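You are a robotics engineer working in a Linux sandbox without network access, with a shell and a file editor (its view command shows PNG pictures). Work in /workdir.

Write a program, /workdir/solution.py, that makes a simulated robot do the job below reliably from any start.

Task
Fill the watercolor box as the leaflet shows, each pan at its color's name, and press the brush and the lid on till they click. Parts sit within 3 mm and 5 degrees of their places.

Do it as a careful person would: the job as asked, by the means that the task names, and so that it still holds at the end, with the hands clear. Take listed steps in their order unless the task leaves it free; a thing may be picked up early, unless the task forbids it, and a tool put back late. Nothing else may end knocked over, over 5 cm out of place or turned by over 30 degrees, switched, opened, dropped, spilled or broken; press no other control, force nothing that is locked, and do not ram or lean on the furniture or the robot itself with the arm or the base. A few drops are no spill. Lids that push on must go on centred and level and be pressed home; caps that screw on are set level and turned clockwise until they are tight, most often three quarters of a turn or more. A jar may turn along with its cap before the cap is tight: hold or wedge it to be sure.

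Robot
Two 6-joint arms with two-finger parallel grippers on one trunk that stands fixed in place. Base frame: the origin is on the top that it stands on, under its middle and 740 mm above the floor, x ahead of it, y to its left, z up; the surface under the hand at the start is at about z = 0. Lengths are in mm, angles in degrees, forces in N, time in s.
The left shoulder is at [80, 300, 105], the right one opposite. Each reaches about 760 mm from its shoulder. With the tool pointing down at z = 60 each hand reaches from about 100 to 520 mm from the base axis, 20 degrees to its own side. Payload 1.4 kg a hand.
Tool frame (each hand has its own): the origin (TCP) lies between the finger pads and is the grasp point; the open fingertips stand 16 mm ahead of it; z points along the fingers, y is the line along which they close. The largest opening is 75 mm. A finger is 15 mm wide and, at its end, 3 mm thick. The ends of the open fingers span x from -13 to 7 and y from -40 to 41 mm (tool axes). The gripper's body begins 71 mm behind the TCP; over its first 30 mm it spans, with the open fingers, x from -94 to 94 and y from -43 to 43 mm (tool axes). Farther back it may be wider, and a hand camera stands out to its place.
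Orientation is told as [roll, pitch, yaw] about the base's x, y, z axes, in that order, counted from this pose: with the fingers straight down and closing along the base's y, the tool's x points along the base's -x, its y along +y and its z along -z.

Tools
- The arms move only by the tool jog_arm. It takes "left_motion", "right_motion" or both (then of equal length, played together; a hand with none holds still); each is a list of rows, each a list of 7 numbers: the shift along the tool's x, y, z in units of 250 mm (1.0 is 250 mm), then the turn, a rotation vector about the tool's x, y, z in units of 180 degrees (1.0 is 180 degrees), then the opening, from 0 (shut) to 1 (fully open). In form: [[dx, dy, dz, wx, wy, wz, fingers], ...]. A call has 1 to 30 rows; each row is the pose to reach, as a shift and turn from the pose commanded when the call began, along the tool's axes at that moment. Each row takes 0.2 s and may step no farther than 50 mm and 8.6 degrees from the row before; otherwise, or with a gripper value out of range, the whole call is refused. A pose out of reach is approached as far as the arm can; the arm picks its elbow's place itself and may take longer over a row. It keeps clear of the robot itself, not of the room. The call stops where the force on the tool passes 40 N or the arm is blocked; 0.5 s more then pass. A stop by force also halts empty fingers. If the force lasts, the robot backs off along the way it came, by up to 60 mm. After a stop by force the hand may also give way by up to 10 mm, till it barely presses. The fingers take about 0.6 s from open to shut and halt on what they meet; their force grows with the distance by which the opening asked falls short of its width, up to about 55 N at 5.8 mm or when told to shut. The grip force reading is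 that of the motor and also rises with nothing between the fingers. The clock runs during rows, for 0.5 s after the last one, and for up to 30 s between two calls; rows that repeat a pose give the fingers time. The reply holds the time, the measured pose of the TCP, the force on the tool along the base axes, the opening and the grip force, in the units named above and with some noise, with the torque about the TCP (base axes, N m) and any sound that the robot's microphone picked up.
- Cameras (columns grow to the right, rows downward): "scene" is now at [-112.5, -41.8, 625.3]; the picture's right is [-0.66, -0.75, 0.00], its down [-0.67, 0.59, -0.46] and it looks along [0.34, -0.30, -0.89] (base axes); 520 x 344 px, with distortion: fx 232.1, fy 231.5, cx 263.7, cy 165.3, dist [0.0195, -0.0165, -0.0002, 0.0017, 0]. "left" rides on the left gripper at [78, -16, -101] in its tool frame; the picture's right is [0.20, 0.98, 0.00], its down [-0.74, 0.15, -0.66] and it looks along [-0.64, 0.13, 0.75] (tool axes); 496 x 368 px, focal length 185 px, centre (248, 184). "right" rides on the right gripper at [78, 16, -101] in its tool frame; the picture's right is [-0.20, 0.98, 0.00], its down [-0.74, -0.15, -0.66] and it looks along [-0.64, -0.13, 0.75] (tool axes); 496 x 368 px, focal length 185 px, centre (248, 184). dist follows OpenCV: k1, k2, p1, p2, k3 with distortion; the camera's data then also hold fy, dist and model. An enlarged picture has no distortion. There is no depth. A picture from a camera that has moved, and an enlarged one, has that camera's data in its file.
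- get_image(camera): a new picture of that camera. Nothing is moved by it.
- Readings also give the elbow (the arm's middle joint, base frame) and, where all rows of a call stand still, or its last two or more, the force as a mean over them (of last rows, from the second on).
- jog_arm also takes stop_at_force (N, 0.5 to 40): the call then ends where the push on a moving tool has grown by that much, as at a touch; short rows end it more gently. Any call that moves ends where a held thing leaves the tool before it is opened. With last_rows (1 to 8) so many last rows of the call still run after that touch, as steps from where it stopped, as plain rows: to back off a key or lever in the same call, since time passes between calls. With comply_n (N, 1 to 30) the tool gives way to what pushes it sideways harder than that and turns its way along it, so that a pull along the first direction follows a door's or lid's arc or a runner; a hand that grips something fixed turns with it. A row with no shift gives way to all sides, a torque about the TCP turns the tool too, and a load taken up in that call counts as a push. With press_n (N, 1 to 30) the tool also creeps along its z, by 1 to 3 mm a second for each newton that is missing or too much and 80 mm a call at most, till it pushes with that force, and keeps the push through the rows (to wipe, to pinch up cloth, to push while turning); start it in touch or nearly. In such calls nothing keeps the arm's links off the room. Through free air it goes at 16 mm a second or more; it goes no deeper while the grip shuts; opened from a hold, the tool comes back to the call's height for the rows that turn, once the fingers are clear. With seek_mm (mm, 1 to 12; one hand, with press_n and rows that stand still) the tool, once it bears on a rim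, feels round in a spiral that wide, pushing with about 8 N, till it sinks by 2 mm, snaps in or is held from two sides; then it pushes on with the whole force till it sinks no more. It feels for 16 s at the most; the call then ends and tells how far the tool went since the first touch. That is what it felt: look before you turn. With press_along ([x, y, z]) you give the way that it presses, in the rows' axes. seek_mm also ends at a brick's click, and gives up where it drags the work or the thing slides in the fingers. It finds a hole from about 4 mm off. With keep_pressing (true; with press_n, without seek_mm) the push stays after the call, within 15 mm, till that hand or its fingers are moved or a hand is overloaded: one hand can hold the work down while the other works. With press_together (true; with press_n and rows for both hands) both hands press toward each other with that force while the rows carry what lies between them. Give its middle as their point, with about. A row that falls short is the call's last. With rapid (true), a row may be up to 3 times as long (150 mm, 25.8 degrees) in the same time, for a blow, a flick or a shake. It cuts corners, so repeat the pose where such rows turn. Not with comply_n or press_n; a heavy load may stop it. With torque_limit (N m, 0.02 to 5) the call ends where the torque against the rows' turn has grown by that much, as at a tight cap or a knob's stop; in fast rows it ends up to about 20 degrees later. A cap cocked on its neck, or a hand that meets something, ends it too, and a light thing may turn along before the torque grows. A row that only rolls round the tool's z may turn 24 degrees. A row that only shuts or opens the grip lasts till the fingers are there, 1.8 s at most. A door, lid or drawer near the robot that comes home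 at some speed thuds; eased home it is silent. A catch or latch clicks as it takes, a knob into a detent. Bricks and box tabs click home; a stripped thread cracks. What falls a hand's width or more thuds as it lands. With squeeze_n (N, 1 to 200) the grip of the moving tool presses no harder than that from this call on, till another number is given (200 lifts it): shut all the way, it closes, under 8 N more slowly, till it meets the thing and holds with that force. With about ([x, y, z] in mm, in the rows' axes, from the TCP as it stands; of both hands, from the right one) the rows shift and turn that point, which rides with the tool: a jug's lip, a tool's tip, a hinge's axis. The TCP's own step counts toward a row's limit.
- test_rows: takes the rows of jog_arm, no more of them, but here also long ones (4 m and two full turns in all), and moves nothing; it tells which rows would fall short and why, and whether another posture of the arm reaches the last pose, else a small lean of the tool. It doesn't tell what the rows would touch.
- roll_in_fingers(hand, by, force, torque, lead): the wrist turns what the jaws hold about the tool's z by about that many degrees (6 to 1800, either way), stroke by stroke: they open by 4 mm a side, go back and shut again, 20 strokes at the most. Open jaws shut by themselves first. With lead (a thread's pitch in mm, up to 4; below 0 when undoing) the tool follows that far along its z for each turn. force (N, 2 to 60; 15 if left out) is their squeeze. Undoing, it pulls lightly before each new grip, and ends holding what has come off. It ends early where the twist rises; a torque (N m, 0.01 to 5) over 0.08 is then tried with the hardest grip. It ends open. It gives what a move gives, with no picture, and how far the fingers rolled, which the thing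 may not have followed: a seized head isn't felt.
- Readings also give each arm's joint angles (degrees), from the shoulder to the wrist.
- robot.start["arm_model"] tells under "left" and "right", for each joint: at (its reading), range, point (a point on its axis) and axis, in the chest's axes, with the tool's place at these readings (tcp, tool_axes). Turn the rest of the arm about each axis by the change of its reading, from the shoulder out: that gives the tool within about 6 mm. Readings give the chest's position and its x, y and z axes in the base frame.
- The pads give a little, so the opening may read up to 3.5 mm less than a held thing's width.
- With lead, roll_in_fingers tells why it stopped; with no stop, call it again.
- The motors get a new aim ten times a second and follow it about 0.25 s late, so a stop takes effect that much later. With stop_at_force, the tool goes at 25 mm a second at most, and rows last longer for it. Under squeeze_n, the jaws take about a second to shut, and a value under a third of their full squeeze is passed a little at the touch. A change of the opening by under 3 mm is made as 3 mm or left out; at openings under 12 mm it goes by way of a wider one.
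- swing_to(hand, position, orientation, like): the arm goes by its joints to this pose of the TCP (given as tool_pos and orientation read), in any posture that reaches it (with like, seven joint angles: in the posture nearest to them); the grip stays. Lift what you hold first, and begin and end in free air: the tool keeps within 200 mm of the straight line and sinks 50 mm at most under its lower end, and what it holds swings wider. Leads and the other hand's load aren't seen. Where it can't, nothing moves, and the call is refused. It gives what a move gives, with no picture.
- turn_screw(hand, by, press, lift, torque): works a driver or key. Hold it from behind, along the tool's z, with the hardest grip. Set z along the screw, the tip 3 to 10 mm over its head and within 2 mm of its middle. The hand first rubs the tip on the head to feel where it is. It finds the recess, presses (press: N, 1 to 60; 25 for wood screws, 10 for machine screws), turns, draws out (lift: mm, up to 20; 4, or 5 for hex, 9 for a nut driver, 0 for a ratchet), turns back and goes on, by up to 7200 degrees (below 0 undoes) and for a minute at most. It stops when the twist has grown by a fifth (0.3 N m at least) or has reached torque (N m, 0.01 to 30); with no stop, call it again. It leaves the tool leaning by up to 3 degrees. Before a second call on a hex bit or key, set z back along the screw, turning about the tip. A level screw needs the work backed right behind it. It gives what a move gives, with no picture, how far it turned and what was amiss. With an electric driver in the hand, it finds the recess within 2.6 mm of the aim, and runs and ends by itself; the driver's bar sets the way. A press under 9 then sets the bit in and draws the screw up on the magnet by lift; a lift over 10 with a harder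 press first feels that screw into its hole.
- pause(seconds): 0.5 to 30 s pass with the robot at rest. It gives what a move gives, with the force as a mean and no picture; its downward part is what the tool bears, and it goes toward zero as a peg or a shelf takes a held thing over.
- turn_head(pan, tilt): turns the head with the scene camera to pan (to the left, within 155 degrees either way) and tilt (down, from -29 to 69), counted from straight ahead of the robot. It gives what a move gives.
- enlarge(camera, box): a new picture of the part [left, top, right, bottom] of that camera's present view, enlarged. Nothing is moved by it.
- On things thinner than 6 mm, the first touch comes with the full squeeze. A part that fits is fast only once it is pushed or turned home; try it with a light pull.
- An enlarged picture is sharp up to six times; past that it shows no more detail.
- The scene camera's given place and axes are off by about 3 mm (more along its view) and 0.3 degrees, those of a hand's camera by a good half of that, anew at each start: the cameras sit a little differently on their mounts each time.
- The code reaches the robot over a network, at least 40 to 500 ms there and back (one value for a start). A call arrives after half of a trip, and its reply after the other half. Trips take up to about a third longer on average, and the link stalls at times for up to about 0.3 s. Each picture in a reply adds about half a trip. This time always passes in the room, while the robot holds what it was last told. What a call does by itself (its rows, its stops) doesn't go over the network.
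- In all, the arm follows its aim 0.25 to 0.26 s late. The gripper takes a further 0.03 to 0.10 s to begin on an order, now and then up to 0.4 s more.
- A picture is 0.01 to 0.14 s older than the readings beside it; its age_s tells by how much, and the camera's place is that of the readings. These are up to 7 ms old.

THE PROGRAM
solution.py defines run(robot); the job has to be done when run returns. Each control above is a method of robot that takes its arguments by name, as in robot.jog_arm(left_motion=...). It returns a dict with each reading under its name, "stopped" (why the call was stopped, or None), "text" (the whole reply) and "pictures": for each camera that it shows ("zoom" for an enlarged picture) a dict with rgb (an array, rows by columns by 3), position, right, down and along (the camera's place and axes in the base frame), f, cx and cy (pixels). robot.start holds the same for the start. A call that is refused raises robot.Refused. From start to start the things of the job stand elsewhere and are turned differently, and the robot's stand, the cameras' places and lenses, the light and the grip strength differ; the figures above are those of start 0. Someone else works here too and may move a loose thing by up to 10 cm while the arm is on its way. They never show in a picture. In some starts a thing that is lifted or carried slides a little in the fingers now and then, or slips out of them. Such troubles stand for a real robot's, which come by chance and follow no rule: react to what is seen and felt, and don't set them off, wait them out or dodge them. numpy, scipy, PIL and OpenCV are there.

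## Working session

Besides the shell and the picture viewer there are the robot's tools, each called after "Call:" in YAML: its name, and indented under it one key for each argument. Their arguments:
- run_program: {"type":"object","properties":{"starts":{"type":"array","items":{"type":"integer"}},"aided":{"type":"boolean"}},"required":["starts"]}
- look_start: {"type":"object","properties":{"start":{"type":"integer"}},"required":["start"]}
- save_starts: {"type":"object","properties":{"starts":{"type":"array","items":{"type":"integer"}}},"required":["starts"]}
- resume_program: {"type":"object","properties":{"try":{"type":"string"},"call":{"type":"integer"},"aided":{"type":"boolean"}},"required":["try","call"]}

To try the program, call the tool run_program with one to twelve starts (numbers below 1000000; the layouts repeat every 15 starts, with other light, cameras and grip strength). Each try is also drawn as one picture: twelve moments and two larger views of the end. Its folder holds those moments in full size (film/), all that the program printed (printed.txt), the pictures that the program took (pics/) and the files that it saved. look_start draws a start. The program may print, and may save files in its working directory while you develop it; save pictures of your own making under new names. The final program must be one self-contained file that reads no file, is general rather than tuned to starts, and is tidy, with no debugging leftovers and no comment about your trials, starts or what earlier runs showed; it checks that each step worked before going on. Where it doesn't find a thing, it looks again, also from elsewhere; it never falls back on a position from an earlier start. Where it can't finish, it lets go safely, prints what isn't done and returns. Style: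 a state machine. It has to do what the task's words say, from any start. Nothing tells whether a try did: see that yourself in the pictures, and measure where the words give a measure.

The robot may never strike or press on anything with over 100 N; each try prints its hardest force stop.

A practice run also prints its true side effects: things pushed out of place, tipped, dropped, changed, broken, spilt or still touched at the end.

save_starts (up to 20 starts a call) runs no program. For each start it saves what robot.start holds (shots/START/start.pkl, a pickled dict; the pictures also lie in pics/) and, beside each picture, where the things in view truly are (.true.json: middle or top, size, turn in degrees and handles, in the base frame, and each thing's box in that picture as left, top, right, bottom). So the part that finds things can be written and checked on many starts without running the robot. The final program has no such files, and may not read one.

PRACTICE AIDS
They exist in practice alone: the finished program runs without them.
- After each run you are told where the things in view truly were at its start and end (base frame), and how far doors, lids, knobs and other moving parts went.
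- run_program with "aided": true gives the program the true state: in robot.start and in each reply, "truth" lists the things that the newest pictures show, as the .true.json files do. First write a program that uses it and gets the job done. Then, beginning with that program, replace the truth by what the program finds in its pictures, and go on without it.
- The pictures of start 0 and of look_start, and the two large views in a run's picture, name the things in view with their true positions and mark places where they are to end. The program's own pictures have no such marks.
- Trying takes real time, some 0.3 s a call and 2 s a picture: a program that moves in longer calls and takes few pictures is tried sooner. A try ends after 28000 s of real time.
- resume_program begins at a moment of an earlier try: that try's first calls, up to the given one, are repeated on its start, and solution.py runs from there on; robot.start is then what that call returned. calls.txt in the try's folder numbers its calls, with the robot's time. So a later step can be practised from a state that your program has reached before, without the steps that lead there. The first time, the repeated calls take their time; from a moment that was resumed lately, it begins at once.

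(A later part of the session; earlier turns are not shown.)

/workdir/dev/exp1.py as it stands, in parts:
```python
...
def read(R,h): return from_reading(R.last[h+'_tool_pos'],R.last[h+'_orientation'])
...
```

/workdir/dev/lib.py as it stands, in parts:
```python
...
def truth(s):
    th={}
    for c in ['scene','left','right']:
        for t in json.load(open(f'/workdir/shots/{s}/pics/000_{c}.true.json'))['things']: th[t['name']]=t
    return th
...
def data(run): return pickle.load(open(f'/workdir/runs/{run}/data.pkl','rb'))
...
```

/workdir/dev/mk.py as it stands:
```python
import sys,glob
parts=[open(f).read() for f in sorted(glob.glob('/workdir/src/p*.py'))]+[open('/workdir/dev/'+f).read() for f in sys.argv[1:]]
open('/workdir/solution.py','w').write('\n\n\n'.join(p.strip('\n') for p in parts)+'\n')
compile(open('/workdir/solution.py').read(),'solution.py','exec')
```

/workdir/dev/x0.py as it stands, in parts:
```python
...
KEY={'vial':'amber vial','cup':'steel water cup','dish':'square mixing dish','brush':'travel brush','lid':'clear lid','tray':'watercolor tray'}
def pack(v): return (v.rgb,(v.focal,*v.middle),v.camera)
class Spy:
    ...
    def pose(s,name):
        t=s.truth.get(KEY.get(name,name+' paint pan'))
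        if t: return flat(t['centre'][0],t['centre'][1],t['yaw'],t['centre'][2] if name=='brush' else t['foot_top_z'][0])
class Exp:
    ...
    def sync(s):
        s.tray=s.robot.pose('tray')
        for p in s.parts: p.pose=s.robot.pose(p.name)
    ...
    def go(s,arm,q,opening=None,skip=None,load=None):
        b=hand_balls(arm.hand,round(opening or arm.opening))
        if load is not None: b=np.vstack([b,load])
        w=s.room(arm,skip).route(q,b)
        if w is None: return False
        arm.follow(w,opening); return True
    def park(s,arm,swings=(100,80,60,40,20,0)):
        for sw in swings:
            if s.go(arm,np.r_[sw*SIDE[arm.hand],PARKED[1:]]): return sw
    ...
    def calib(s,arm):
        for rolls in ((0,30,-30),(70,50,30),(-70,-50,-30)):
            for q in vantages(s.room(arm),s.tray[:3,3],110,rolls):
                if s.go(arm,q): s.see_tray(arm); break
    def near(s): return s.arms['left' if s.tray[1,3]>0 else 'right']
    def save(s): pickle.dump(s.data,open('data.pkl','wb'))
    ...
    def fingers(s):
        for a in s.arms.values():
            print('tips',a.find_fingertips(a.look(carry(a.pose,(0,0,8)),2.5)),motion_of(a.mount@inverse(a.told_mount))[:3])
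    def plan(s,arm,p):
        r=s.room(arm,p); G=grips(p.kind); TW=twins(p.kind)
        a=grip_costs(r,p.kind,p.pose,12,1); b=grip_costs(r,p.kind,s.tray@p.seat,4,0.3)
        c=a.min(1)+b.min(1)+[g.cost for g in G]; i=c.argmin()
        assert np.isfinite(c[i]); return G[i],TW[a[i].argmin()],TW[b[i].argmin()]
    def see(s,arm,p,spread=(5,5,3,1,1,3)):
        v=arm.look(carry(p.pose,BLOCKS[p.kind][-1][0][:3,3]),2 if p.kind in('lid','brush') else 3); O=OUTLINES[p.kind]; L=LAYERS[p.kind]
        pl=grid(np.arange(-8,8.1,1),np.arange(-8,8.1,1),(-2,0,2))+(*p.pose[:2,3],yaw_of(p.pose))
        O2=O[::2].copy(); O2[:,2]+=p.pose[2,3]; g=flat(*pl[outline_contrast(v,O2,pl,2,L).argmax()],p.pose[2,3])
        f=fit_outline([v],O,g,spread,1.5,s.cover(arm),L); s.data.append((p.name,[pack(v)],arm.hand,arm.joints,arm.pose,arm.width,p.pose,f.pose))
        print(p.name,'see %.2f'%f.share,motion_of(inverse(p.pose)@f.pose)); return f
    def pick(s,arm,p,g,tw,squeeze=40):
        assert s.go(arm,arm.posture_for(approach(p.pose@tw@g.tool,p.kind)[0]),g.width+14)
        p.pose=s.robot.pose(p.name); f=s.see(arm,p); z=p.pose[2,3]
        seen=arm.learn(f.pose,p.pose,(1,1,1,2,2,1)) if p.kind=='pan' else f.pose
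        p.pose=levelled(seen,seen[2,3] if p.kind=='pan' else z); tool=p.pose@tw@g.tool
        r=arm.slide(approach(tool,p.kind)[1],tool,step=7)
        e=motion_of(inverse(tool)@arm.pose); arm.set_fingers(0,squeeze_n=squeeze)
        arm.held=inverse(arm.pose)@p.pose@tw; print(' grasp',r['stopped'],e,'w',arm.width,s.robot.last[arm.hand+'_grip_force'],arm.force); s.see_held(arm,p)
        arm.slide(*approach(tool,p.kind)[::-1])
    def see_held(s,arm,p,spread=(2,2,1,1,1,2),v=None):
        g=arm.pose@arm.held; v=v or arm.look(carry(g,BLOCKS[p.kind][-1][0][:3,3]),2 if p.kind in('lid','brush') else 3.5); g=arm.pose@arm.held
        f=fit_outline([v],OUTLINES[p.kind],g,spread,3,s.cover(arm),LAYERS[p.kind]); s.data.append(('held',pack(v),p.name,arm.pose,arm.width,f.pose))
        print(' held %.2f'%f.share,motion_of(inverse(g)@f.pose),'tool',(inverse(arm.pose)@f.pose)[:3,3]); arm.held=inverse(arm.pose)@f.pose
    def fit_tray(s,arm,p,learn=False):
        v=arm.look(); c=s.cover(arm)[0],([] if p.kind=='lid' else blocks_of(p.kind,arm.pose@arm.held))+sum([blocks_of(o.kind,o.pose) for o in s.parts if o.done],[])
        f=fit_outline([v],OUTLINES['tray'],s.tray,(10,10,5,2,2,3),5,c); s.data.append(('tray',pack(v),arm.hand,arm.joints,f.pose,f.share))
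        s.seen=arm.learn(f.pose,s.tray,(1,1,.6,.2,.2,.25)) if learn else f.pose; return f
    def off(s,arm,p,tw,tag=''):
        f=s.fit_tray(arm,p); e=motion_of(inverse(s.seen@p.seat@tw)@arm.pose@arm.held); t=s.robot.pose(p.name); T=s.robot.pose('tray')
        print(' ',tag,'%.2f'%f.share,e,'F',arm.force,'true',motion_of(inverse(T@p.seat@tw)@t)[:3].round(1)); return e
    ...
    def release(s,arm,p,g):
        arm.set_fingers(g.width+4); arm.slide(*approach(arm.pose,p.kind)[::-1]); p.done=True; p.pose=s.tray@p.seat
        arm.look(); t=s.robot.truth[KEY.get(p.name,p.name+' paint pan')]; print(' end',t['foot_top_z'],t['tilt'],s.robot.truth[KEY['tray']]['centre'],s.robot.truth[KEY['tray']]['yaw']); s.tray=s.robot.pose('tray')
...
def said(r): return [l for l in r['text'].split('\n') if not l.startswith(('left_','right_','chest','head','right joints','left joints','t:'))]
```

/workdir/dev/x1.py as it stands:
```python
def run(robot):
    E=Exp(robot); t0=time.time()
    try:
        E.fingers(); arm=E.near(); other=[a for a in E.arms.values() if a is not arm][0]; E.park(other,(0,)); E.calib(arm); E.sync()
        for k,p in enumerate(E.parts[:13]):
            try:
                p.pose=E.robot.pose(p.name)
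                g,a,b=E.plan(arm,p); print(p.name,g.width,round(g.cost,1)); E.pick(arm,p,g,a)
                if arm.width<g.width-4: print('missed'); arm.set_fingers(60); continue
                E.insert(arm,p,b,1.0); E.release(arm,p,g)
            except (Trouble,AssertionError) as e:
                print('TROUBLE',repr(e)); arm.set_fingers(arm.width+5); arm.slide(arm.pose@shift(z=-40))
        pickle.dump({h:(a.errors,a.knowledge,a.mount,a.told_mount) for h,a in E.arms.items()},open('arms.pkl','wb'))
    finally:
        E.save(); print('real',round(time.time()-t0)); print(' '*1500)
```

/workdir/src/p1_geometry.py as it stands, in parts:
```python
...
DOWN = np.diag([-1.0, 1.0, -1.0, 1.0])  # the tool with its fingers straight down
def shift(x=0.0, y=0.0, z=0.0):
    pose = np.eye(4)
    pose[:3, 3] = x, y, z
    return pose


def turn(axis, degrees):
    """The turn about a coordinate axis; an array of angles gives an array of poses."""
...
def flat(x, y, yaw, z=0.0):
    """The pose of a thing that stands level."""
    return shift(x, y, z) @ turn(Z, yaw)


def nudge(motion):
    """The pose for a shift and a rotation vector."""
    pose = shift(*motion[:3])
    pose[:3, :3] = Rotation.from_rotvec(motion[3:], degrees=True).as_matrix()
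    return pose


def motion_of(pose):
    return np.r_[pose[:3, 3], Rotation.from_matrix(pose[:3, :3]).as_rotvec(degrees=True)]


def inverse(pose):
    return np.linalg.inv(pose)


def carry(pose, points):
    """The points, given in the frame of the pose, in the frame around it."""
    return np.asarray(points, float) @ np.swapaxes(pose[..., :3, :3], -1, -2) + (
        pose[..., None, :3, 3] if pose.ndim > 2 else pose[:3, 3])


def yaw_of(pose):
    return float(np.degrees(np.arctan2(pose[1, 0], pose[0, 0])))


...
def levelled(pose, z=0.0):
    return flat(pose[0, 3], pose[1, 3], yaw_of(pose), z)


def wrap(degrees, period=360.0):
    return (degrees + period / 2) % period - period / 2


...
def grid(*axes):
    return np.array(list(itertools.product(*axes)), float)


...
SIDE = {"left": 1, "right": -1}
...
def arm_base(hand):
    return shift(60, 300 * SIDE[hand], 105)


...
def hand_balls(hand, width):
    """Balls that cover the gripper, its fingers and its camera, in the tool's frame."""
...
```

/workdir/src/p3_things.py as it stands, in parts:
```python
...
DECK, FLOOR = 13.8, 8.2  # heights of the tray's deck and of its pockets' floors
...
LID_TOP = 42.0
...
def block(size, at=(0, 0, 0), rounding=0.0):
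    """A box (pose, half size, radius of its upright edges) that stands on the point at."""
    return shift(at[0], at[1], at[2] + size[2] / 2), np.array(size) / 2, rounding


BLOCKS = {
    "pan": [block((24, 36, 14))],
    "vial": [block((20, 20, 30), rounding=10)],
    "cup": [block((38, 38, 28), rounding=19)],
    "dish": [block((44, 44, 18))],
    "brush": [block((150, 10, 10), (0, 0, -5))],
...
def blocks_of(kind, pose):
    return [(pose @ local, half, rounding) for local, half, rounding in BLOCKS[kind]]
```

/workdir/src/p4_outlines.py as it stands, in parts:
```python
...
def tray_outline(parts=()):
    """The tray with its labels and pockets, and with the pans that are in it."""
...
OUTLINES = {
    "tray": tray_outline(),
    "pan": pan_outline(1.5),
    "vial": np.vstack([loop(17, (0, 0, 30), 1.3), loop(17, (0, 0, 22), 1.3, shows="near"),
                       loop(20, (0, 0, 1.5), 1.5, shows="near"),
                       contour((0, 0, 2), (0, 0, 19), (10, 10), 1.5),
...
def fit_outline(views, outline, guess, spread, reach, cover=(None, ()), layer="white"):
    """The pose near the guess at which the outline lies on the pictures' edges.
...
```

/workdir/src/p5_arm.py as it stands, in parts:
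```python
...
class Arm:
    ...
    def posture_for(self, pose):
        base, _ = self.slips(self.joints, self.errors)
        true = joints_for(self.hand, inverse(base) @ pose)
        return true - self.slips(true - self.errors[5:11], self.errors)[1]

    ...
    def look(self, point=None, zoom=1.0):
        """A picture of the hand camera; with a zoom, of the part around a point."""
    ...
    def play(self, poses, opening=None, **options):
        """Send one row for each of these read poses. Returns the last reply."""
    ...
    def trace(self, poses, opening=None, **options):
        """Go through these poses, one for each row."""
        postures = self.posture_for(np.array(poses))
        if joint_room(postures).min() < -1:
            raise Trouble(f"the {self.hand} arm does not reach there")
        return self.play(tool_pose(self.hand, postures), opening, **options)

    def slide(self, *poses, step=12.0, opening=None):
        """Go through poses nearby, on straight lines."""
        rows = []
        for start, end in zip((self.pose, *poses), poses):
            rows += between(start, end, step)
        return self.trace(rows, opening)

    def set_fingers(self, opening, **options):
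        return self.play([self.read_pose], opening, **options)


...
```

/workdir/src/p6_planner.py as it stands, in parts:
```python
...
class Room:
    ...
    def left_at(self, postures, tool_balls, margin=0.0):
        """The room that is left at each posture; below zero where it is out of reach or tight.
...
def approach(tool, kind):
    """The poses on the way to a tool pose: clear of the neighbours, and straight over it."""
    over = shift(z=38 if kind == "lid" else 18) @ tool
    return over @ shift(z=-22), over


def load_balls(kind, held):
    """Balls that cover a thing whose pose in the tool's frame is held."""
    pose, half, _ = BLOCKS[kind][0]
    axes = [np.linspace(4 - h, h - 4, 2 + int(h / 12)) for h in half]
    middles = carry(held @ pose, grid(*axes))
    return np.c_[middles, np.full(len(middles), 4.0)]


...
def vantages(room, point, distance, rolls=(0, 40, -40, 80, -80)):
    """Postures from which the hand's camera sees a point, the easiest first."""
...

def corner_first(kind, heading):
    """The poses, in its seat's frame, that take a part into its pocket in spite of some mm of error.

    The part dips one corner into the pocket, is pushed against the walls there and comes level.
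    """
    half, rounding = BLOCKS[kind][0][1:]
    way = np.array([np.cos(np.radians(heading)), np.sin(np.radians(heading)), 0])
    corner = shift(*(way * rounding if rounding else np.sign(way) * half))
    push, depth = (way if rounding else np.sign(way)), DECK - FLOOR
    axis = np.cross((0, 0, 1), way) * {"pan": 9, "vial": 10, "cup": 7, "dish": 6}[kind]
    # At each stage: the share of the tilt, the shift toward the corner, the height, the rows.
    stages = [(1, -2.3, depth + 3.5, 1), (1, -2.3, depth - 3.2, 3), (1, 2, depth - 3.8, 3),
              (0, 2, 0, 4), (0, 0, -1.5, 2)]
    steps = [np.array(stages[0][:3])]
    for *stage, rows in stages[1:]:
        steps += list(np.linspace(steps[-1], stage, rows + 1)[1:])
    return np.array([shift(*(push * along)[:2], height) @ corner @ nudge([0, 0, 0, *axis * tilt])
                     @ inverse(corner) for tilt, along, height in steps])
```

View /workdir/pics/a.png

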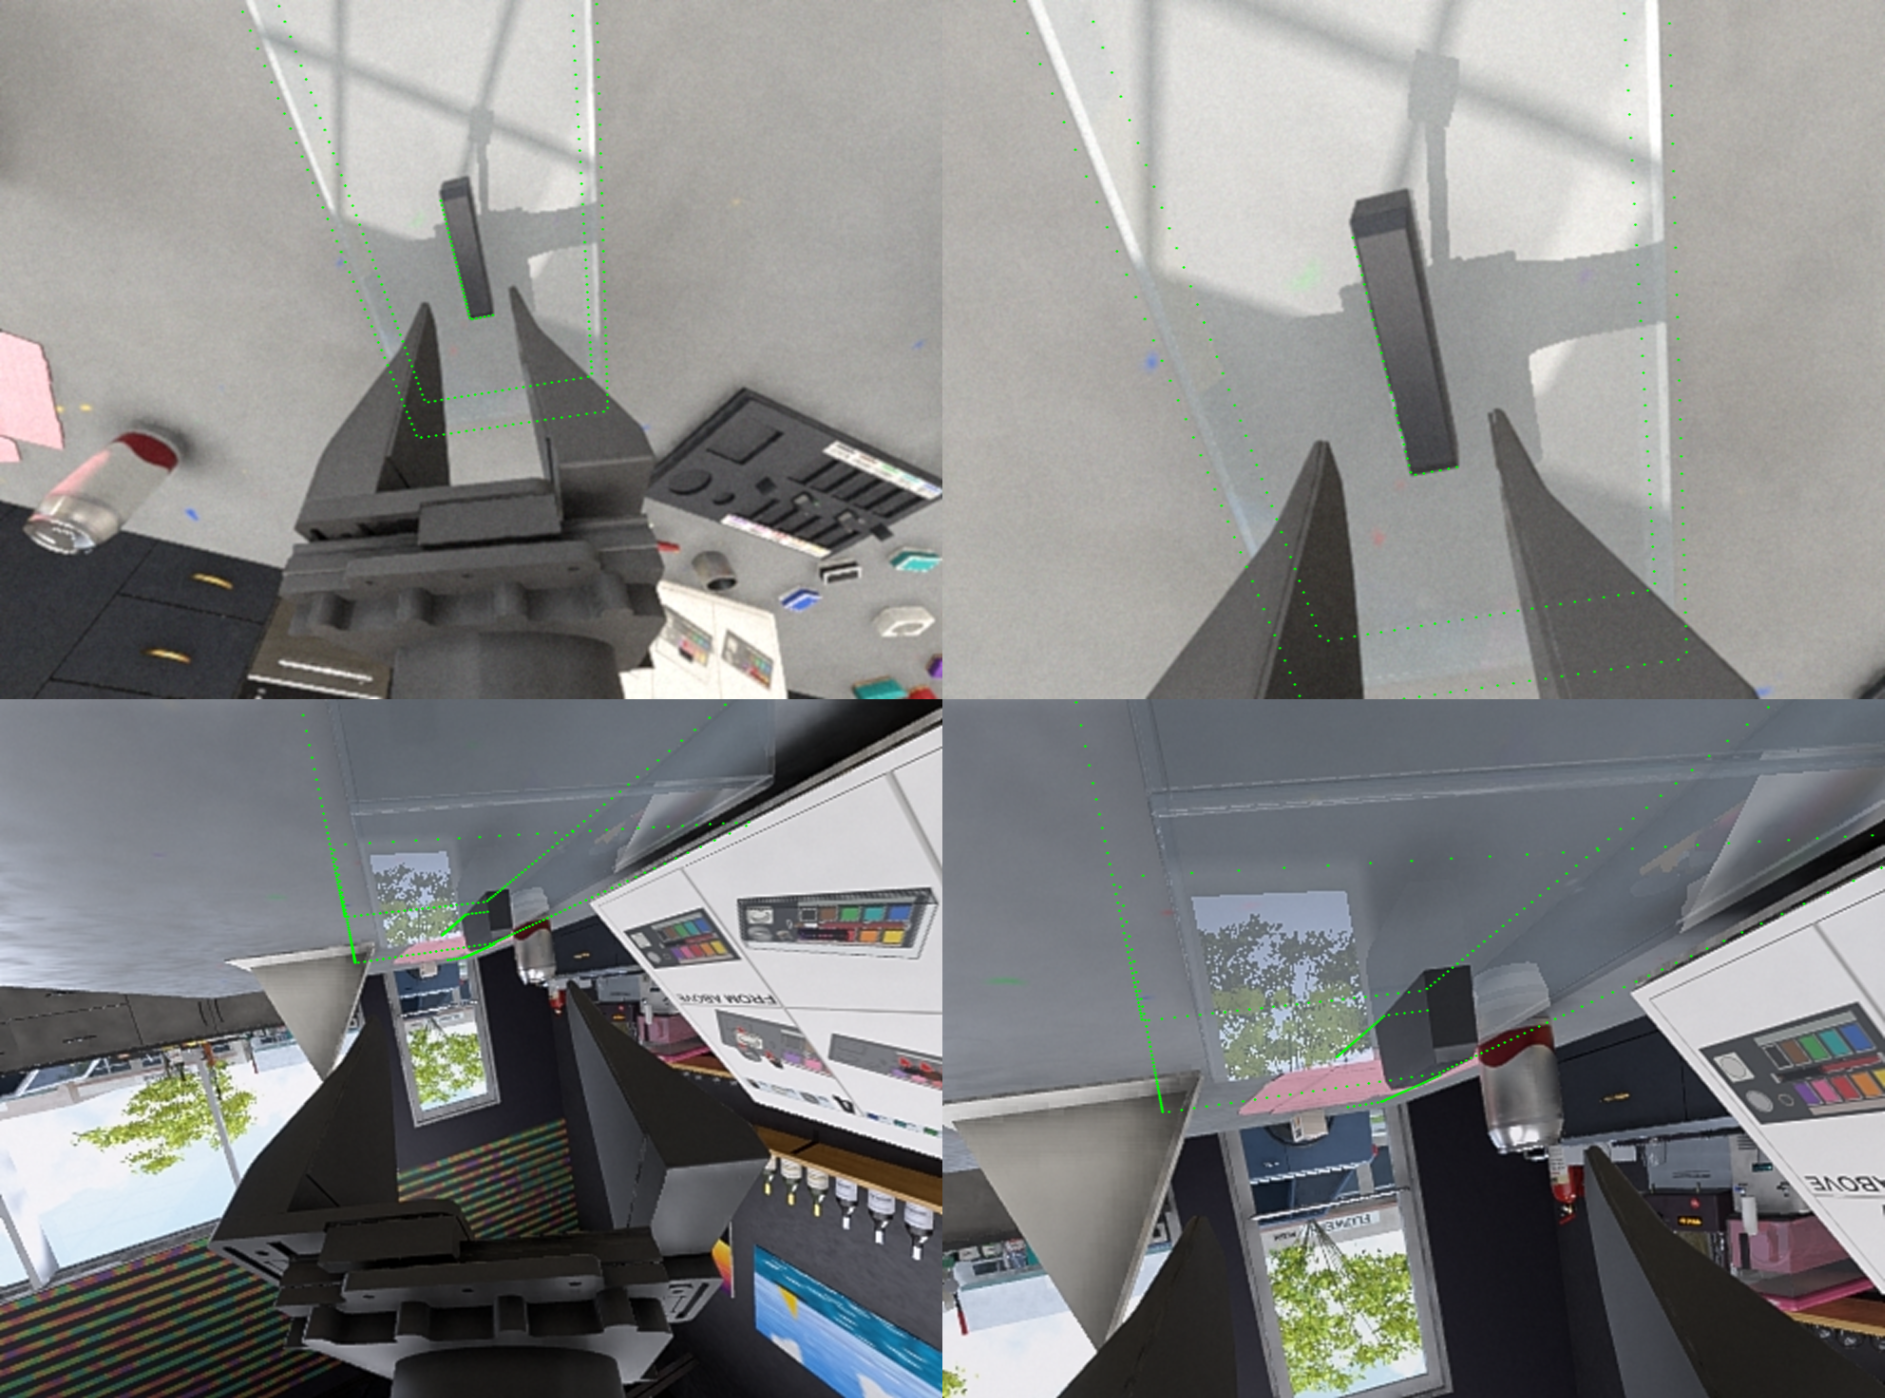

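```bash
cd /workdir/dev; python3 - <<'E'
s=open('../src/p6_planner.py').read()
a=s.index('def corner_first')
s=s[:a]+'''def corner_first(kind, heading, rise=3.5, back=2.2, dip=2.4, push=4.0):
    """The poses, in its seat's frame, that take a part into its pocket in spite of some mm of error.

    The part dips one corner into the pocket, is pushed against the walls there and comes level.
    """
    half, rounding = BLOCKS[kind][0][1:]
    way = np.array([np.cos(np.radians(heading)), np.sin(np.radians(heading)), 0])
    if rounding:
        corner, slopes = shift(*way * rounding), way * rise / (rounding + 7)
    else:
        way = np.sign(way)
        corner, slopes = shift(*way * half), way * rise / half / 2
    axis, depth = np.degrees(np.cross((0, 0, 1), slopes)), DECK - FLOOR
    # At each stage: the share of the tilt, the shift toward the corner, the height, the rows.
    stages = [(1, -back, depth + 2.5, 1), (1, -back, depth - dip, 2), (1, -back, depth - dip, 1),
              (1, push, depth - dip, 4), (0, push, 0.5, 4), (0, 0, -2, 3)]
    steps = [np.array(stages[0][:3])]
    for *stage, rows in stages[1:]:
        steps += list(np.linspace(steps[-1], stage, rows + 1)[1:])
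    return np.array([shift(*(way * along)[:2], height) @ corner @ nudge([0, 0, 0, *axis * tilt])
                     @ inverse(corner) for tilt, along, height in steps])
'''
open('../src/p6_planner.py','w').write(s)
s=open('x0.py').read()
s=s.replace("f=fit_outline([v],OUTLINES['tray'],s.tray,(10,10,5,2,2,3),5,c)","f=fit_outline([v],tray_outline(s.parts),s.tray,(4,4,2,.7,.7,1),4,c)")
s=s.replace("sum([blocks_of(o.kind,o.pose) for o in s.parts if o.done],[])","sum([blocks_of(o.kind,o.pose) for o in s.parts if o.done and o.kind!='pan'],[])+[block((21,33,11.5),(0,0,0))[0:0] or (o.pose@shift(z=5.5),np.array([11,17,5.5]),0) for o in s.parts if o.done and o.kind=='pan']")
s=s.replace("p.pose=levelled(seen,seen[2,3] if p.kind=='pan' else z); tool=p.pose@tw@g.tool","y0=yaw_of(p.pose); p.pose=levelled(seen,seen[2,3] if p.kind=='pan' else z)\n        if p.kind in('vial','cup'): p.pose=flat(*p.pose[:2,3],y0)\n        tool=p.pose@tw@g.tool")
s=s.replace("p.pose=s.robot.pose(p.name); f=s.see(arm,p); z=p.pose[2,3]","f=s.see(arm,p); z=p.pose[2,3]")
open('x0.py','w').write(s)
E
cat > x2.py <<'E'
def tz(E,p): return E.robot.truth[KEY.get(p.name,p.name+' paint pan')]
def stats(E,arm):
    rs=np.random.RandomState(1)
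    V={'A':(3.5,2.2,2.4,4),'B':(2.5,2,2,4),'C':(3.5,2.5,3.2,6),'P':(0,0,2.5,0)}
    for n in ('orange','yellow','vial','dish','cup'):
        p=E.by[n]
        try:
            p.pose=E.robot.pose(n); g,a,tw=E.plan(arm,p); print(n,g.width,round(g.cost,1)); E.pick(arm,p,g,a)
            if arm.width<g.width-4: print('missed'); arm.set_fingers(60); continue
            tool=E.tray@p.seat@tw@inverse(arm.held)
            assert E.go(arm,arm.posture_for(approach(tool,p.kind)[0]),skip=p,load=load_balls(p.kind,arm.held))
            E.fit_tray(arm,p,True); E.see_held(arm,p)
            for k,name in enumerate('ABCP'*3+'AAA'):
                room=E.room(arm,p); H=np.array([45,135,225,315])
                L=np.array([room.left_at(arm.posture_for(E.seen@p.seat@corner_first(p.kind,h,*V[name])[[0,3,7]]@tw@inverse(arm.held)),hand_balls(arm.hand,round(arm.width+1))).min() for h in H])
                h=rs.choice(H[L>min(-1,L.max()-1)]); C=corner_first(p.kind,h,*V[name])
                T=lambda:E.seen@p.seat@C@tw@inverse(arm.held)
                arm.slide(shift(z=9)@arm.pose if k else approach(tool,p.kind)[1],shift(z=4)@T()[0],T()[0]); E.fit_tray(arm,p)
                if name=='P': arm.slide(T()[0]); E.fit_tray(arm,p)
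                e=shift(*rs.uniform(-1,1,2),rs.uniform(-.7,.7)) if name!='P' and k<12 else np.eye(4)
                r=arm.trace(e@T())
                f=E.fit_tray(arm,p); o=motion_of(inverse(E.seen@p.seat@tw)@arm.pose@arm.held); t=tz(E,p); tt=E.robot.truth[KEY['tray']]; E.tray=E.robot.pose('tray')
                print('TRY',n,name,h,e[:3,3].round(1),r['stopped'],'%.2f'%f.share,o.round(1),'F',arm.force,'z',t['foot_top_z'][0],tt['centre'][:2],tt['yaw'])
                if k%4==3: E.see_held(arm,p)
                if k>=12 and t['foot_top_z'][0]<9: break
            E.release(arm,p,g)
        except (Trouble,AssertionError) as e:
            print('TROUBLE',repr(e)); arm.set_fingers(arm.width+5); arm.slide(arm.pose@shift(z=-40))
def snap(E,arm,tag,point=None,zoom=1):
    v=arm.look(point,zoom); E.data.append(('snap',pack(v),tag,arm.pose,arm.width,{n:E.robot.pose(n) for n in ('lid','brush','tray')},getattr(arm,'held',None))); return v
def down(arm): return (arm.pose[:3,:3].T@(0,0,-1)).tolist()
def brush(E,arm):
    p=E.by['brush']; p.pose=E.robot.pose('brush'); g,a,tw=E.plan(arm,p); print('brush',g.cost); E.pick(arm,p,g,a)
    tool=E.tray@p.seat@tw@inverse(arm.held)
    assert E.go(arm,arm.posture_for(shift(z=15)@approach(tool,p.kind)[0]),skip=p,load=load_balls(p.kind,arm.held))
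    E.fit_tray(arm,p,True); E.see_held(arm,p)
    for h in (14,11):
        arm.slide(shift(z=h)@E.seen@p.seat@tw@inverse(arm.held)); E.off(arm,p,tw,'over')
    base=E.seen@p.seat@tw@inverse(arm.held)
    for h in (8,5,2,-1,-4,-8):
        pre=arm.pose; r=arm.slide(shift(z=h)@base,step=3); print(h,said(r),arm.force); E.off(arm,p,tw,'down'); print(tz(E,p))
        if 'click' in r['text'].lower(): break
    snap(E,arm,'brush in'); E.see_held(arm,p); E.release(arm,p,g); snap(E,arm,'brush done'); print(tz(E,p))
def lid_views(E,arm):
    p=E.by['lid']; p.pose=E.robot.pose('lid')
    for rolls in ((0,30,-30),(70,50,30),(-70,-50,-30)):
        for q in vantages(E.room(arm),p.pose[:3,3]+(0,0,50),110,rolls):
            if E.go(arm,q): snap(E,arm,'lid view'); snap(E,arm,'lid view',p.pose[:3,3]+(0,0,50),3); break
def lid(E,arm,mode):
    p=E.by['lid']; lid_views(E,arm); p.pose=E.robot.pose('lid'); g,a,tw=E.plan(arm,p); print('lid',g.cost)
    tool=p.pose@a@g.tool; assert E.go(arm,arm.posture_for(approach(tool,'lid')[0]),g.width+20); snap(E,arm,'lid hover')
    arm.slide(approach(tool,'lid')[1],tool,step=7); arm.set_fingers(0,squeeze_n=55); snap(E,arm,'lid grasped'); arm.held=inverse(arm.pose)@E.robot.pose('lid')@a
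    if abs(wrap(yaw_of(arm.pose@arm.held)-yaw_of(p.pose@a)))>90: arm.held=arm.held@turn(Z,180)
    print('w',arm.width,motion_of(arm.held)); snap(E,arm,'lid grasped',carry(arm.pose,(0,0,8)),3)
    arm.slide(shift(z=50)@arm.pose); snap(E,arm,'lid lifted'); print(tz(E,p))
    tool=E.tray@p.seat@tw@inverse(arm.held)
    assert E.go(arm,arm.posture_for(shift(z=45)@tool),skip=p,load=load_balls('lid',arm.held))
    f=E.fit_tray(arm,p,True); print('tray',f.share); snap(E,arm,'lid over'); snap(E,arm,'lid over',carry(arm.pose,(0,0,8)),3)
    for h in (14,10):
        arm.slide(shift(z=h)@E.seen@p.seat@tw@inverse(arm.held)); E.off(arm,p,tw,'over'); print(tz(E,p))
    snap(E,arm,'lid near'); base=E.seen@p.seat@tw@inverse(arm.held)
    r=arm.slide(shift(z=3)@base,step=3); print(said(r)); E.off(arm,p,tw,'down'); print(tz(E,p)); snap(E,arm,'lid touch')
    for k in range(3):
        r=arm.play([arm.read_pose]*3,press_n=mode[0],seek_mm=mode[1],press_along=down(arm)); print(said(r),arm.force); E.off(arm,p,tw,'seek'); print(tz(E,p)); snap(E,arm,'lid seek')
        if 'click' in r['text'].lower(): break
    arm.set_fingers(30); arm.slide(shift(z=40)@arm.pose); snap(E,arm,'lid done'); print(tz(E,p)); lid_views(E,arm)
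def drag(E,arm,press):
    p=E.by['lid']; lid_views(E,arm); b=arm_base(arm.hand)[:3,3]; room=E.room(arm,p)
    for k in range(2):
        p.pose=E.robot.pose('lid'); best=None
        pts=carry(p.pose,grid(np.linspace(-115,115,11),np.linspace(-55,55,5),(LID_TOP,)))
        for c in pts[np.argsort(np.hypot(*(pts-b)[:,:2].T))[:3]]:
            out=np.degrees(np.arctan2(*(c-b)[1::-1]))
            for lean in (20,30,40,50,60):
                for roll in (0,60,-60,90,-90):
                    tool=flat(c[0],c[1],out,c[2])@turn(Y,-lean)@turn(Z,roll)@DOWN@shift(z=-16)
                    q=arm.posture_for(np.array([shift(z=25)@tool,tool]))
                    if E.room(arm).left_at(q[:1],hand_balls(arm.hand,0))[0]>10 and room.left_at(q,hand_balls(arm.hand,0)).min()>0 and (best is None or lean<best[0]): best=lean,roll,tool,q
        print('drag',best[:2],best[2][:3,3]); tool=best[2]
        assert E.go(arm,best[3][0],0); snap(E,arm,'drag hover')
        for h in (8,2,-2,-press):
            r=arm.slide(shift(z=h)@tool,step=3); print(h,(arm.pose[2,3]-tool[2,3]).round(1),arm.force)
        d=(b-tool[:3,3])*(1,1,0); d/=np.linalg.norm(d); d=turn(Z,-SIDE[arm.hand]*-30)[:3,:3]@d; P=shift(z=-press)@tool; p0=arm.pose
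        r=arm.trace([shift(*d*s)@P for s in np.arange(5,46,5)]); print(said(r),arm.force,(arm.pose-p0)[:3,3]); snap(E,arm,'dragged')
        arm.slide(shift(z=30)@arm.pose); snap(E,arm,'drag done'); print('lid moved',(E.robot.pose('lid')-p.pose)[:3,3],yaw_of(E.robot.pose('lid'))-yaw_of(p.pose)); press+=3
def traydrag(E,arm):
    E.sync(); c=carry(E.tray,(26,0,DECK)); b=arm_base(arm.hand)[:3,3]; out=np.degrees(np.arctan2(*(c-b)[1::-1]))
    tool=flat(c[0],c[1],out,c[2])@turn(Y,-25)@DOWN@shift(z=-16)
    assert E.go(arm,arm.posture_for(shift(z=40)@tool),0)
    arm.slide(shift(z=5)@tool,shift(z=-5)@tool,step=5); print(arm.force)
    r=arm.trace([shift(s*.3,s*-SIDE[arm.hand]*-1,-5)@tool for s in np.arange(5,75,5)]); print(said(r),arm.force); arm.slide(shift(z=40)@arm.pose); arm.look(); print('tray moved',(E.robot.pose('tray')-E.tray)[:3,3])
def run(robot):
    E=Exp(robot); t0=time.time(); x=round(E.tray[0,3])
    try:
        E.fingers(); arm=E.near(); other=[a for a in E.arms.values() if a is not arm][0]; E.park(other,(0,)); E.calib(arm); E.sync()
        if x in (293,503,284,485): stats(E,arm)
        elif x in (239,211,210,256):
            try: brush(E,arm)
            except (Trouble,AssertionError) as e: print('TROUBLE',repr(e))
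            lid(E,arm,{239:(15,4),211:(25,6),210:(10,8),256:(20,3)}[x])
        else:
            drag(E,arm,3)
            if x==508: traydrag(E,arm)
    finally:
        pickle.dump({h:(a.errors,a.knowledge,a.mount,a.told_mount) for h,a in E.arms.items()},open('arms.pkl','wb'))
        E.save(); print('real',round(time.time()-t0)); print(' '*1500)
E
python3 mk.py x0.py x2.py
```

```text
(no output)
```

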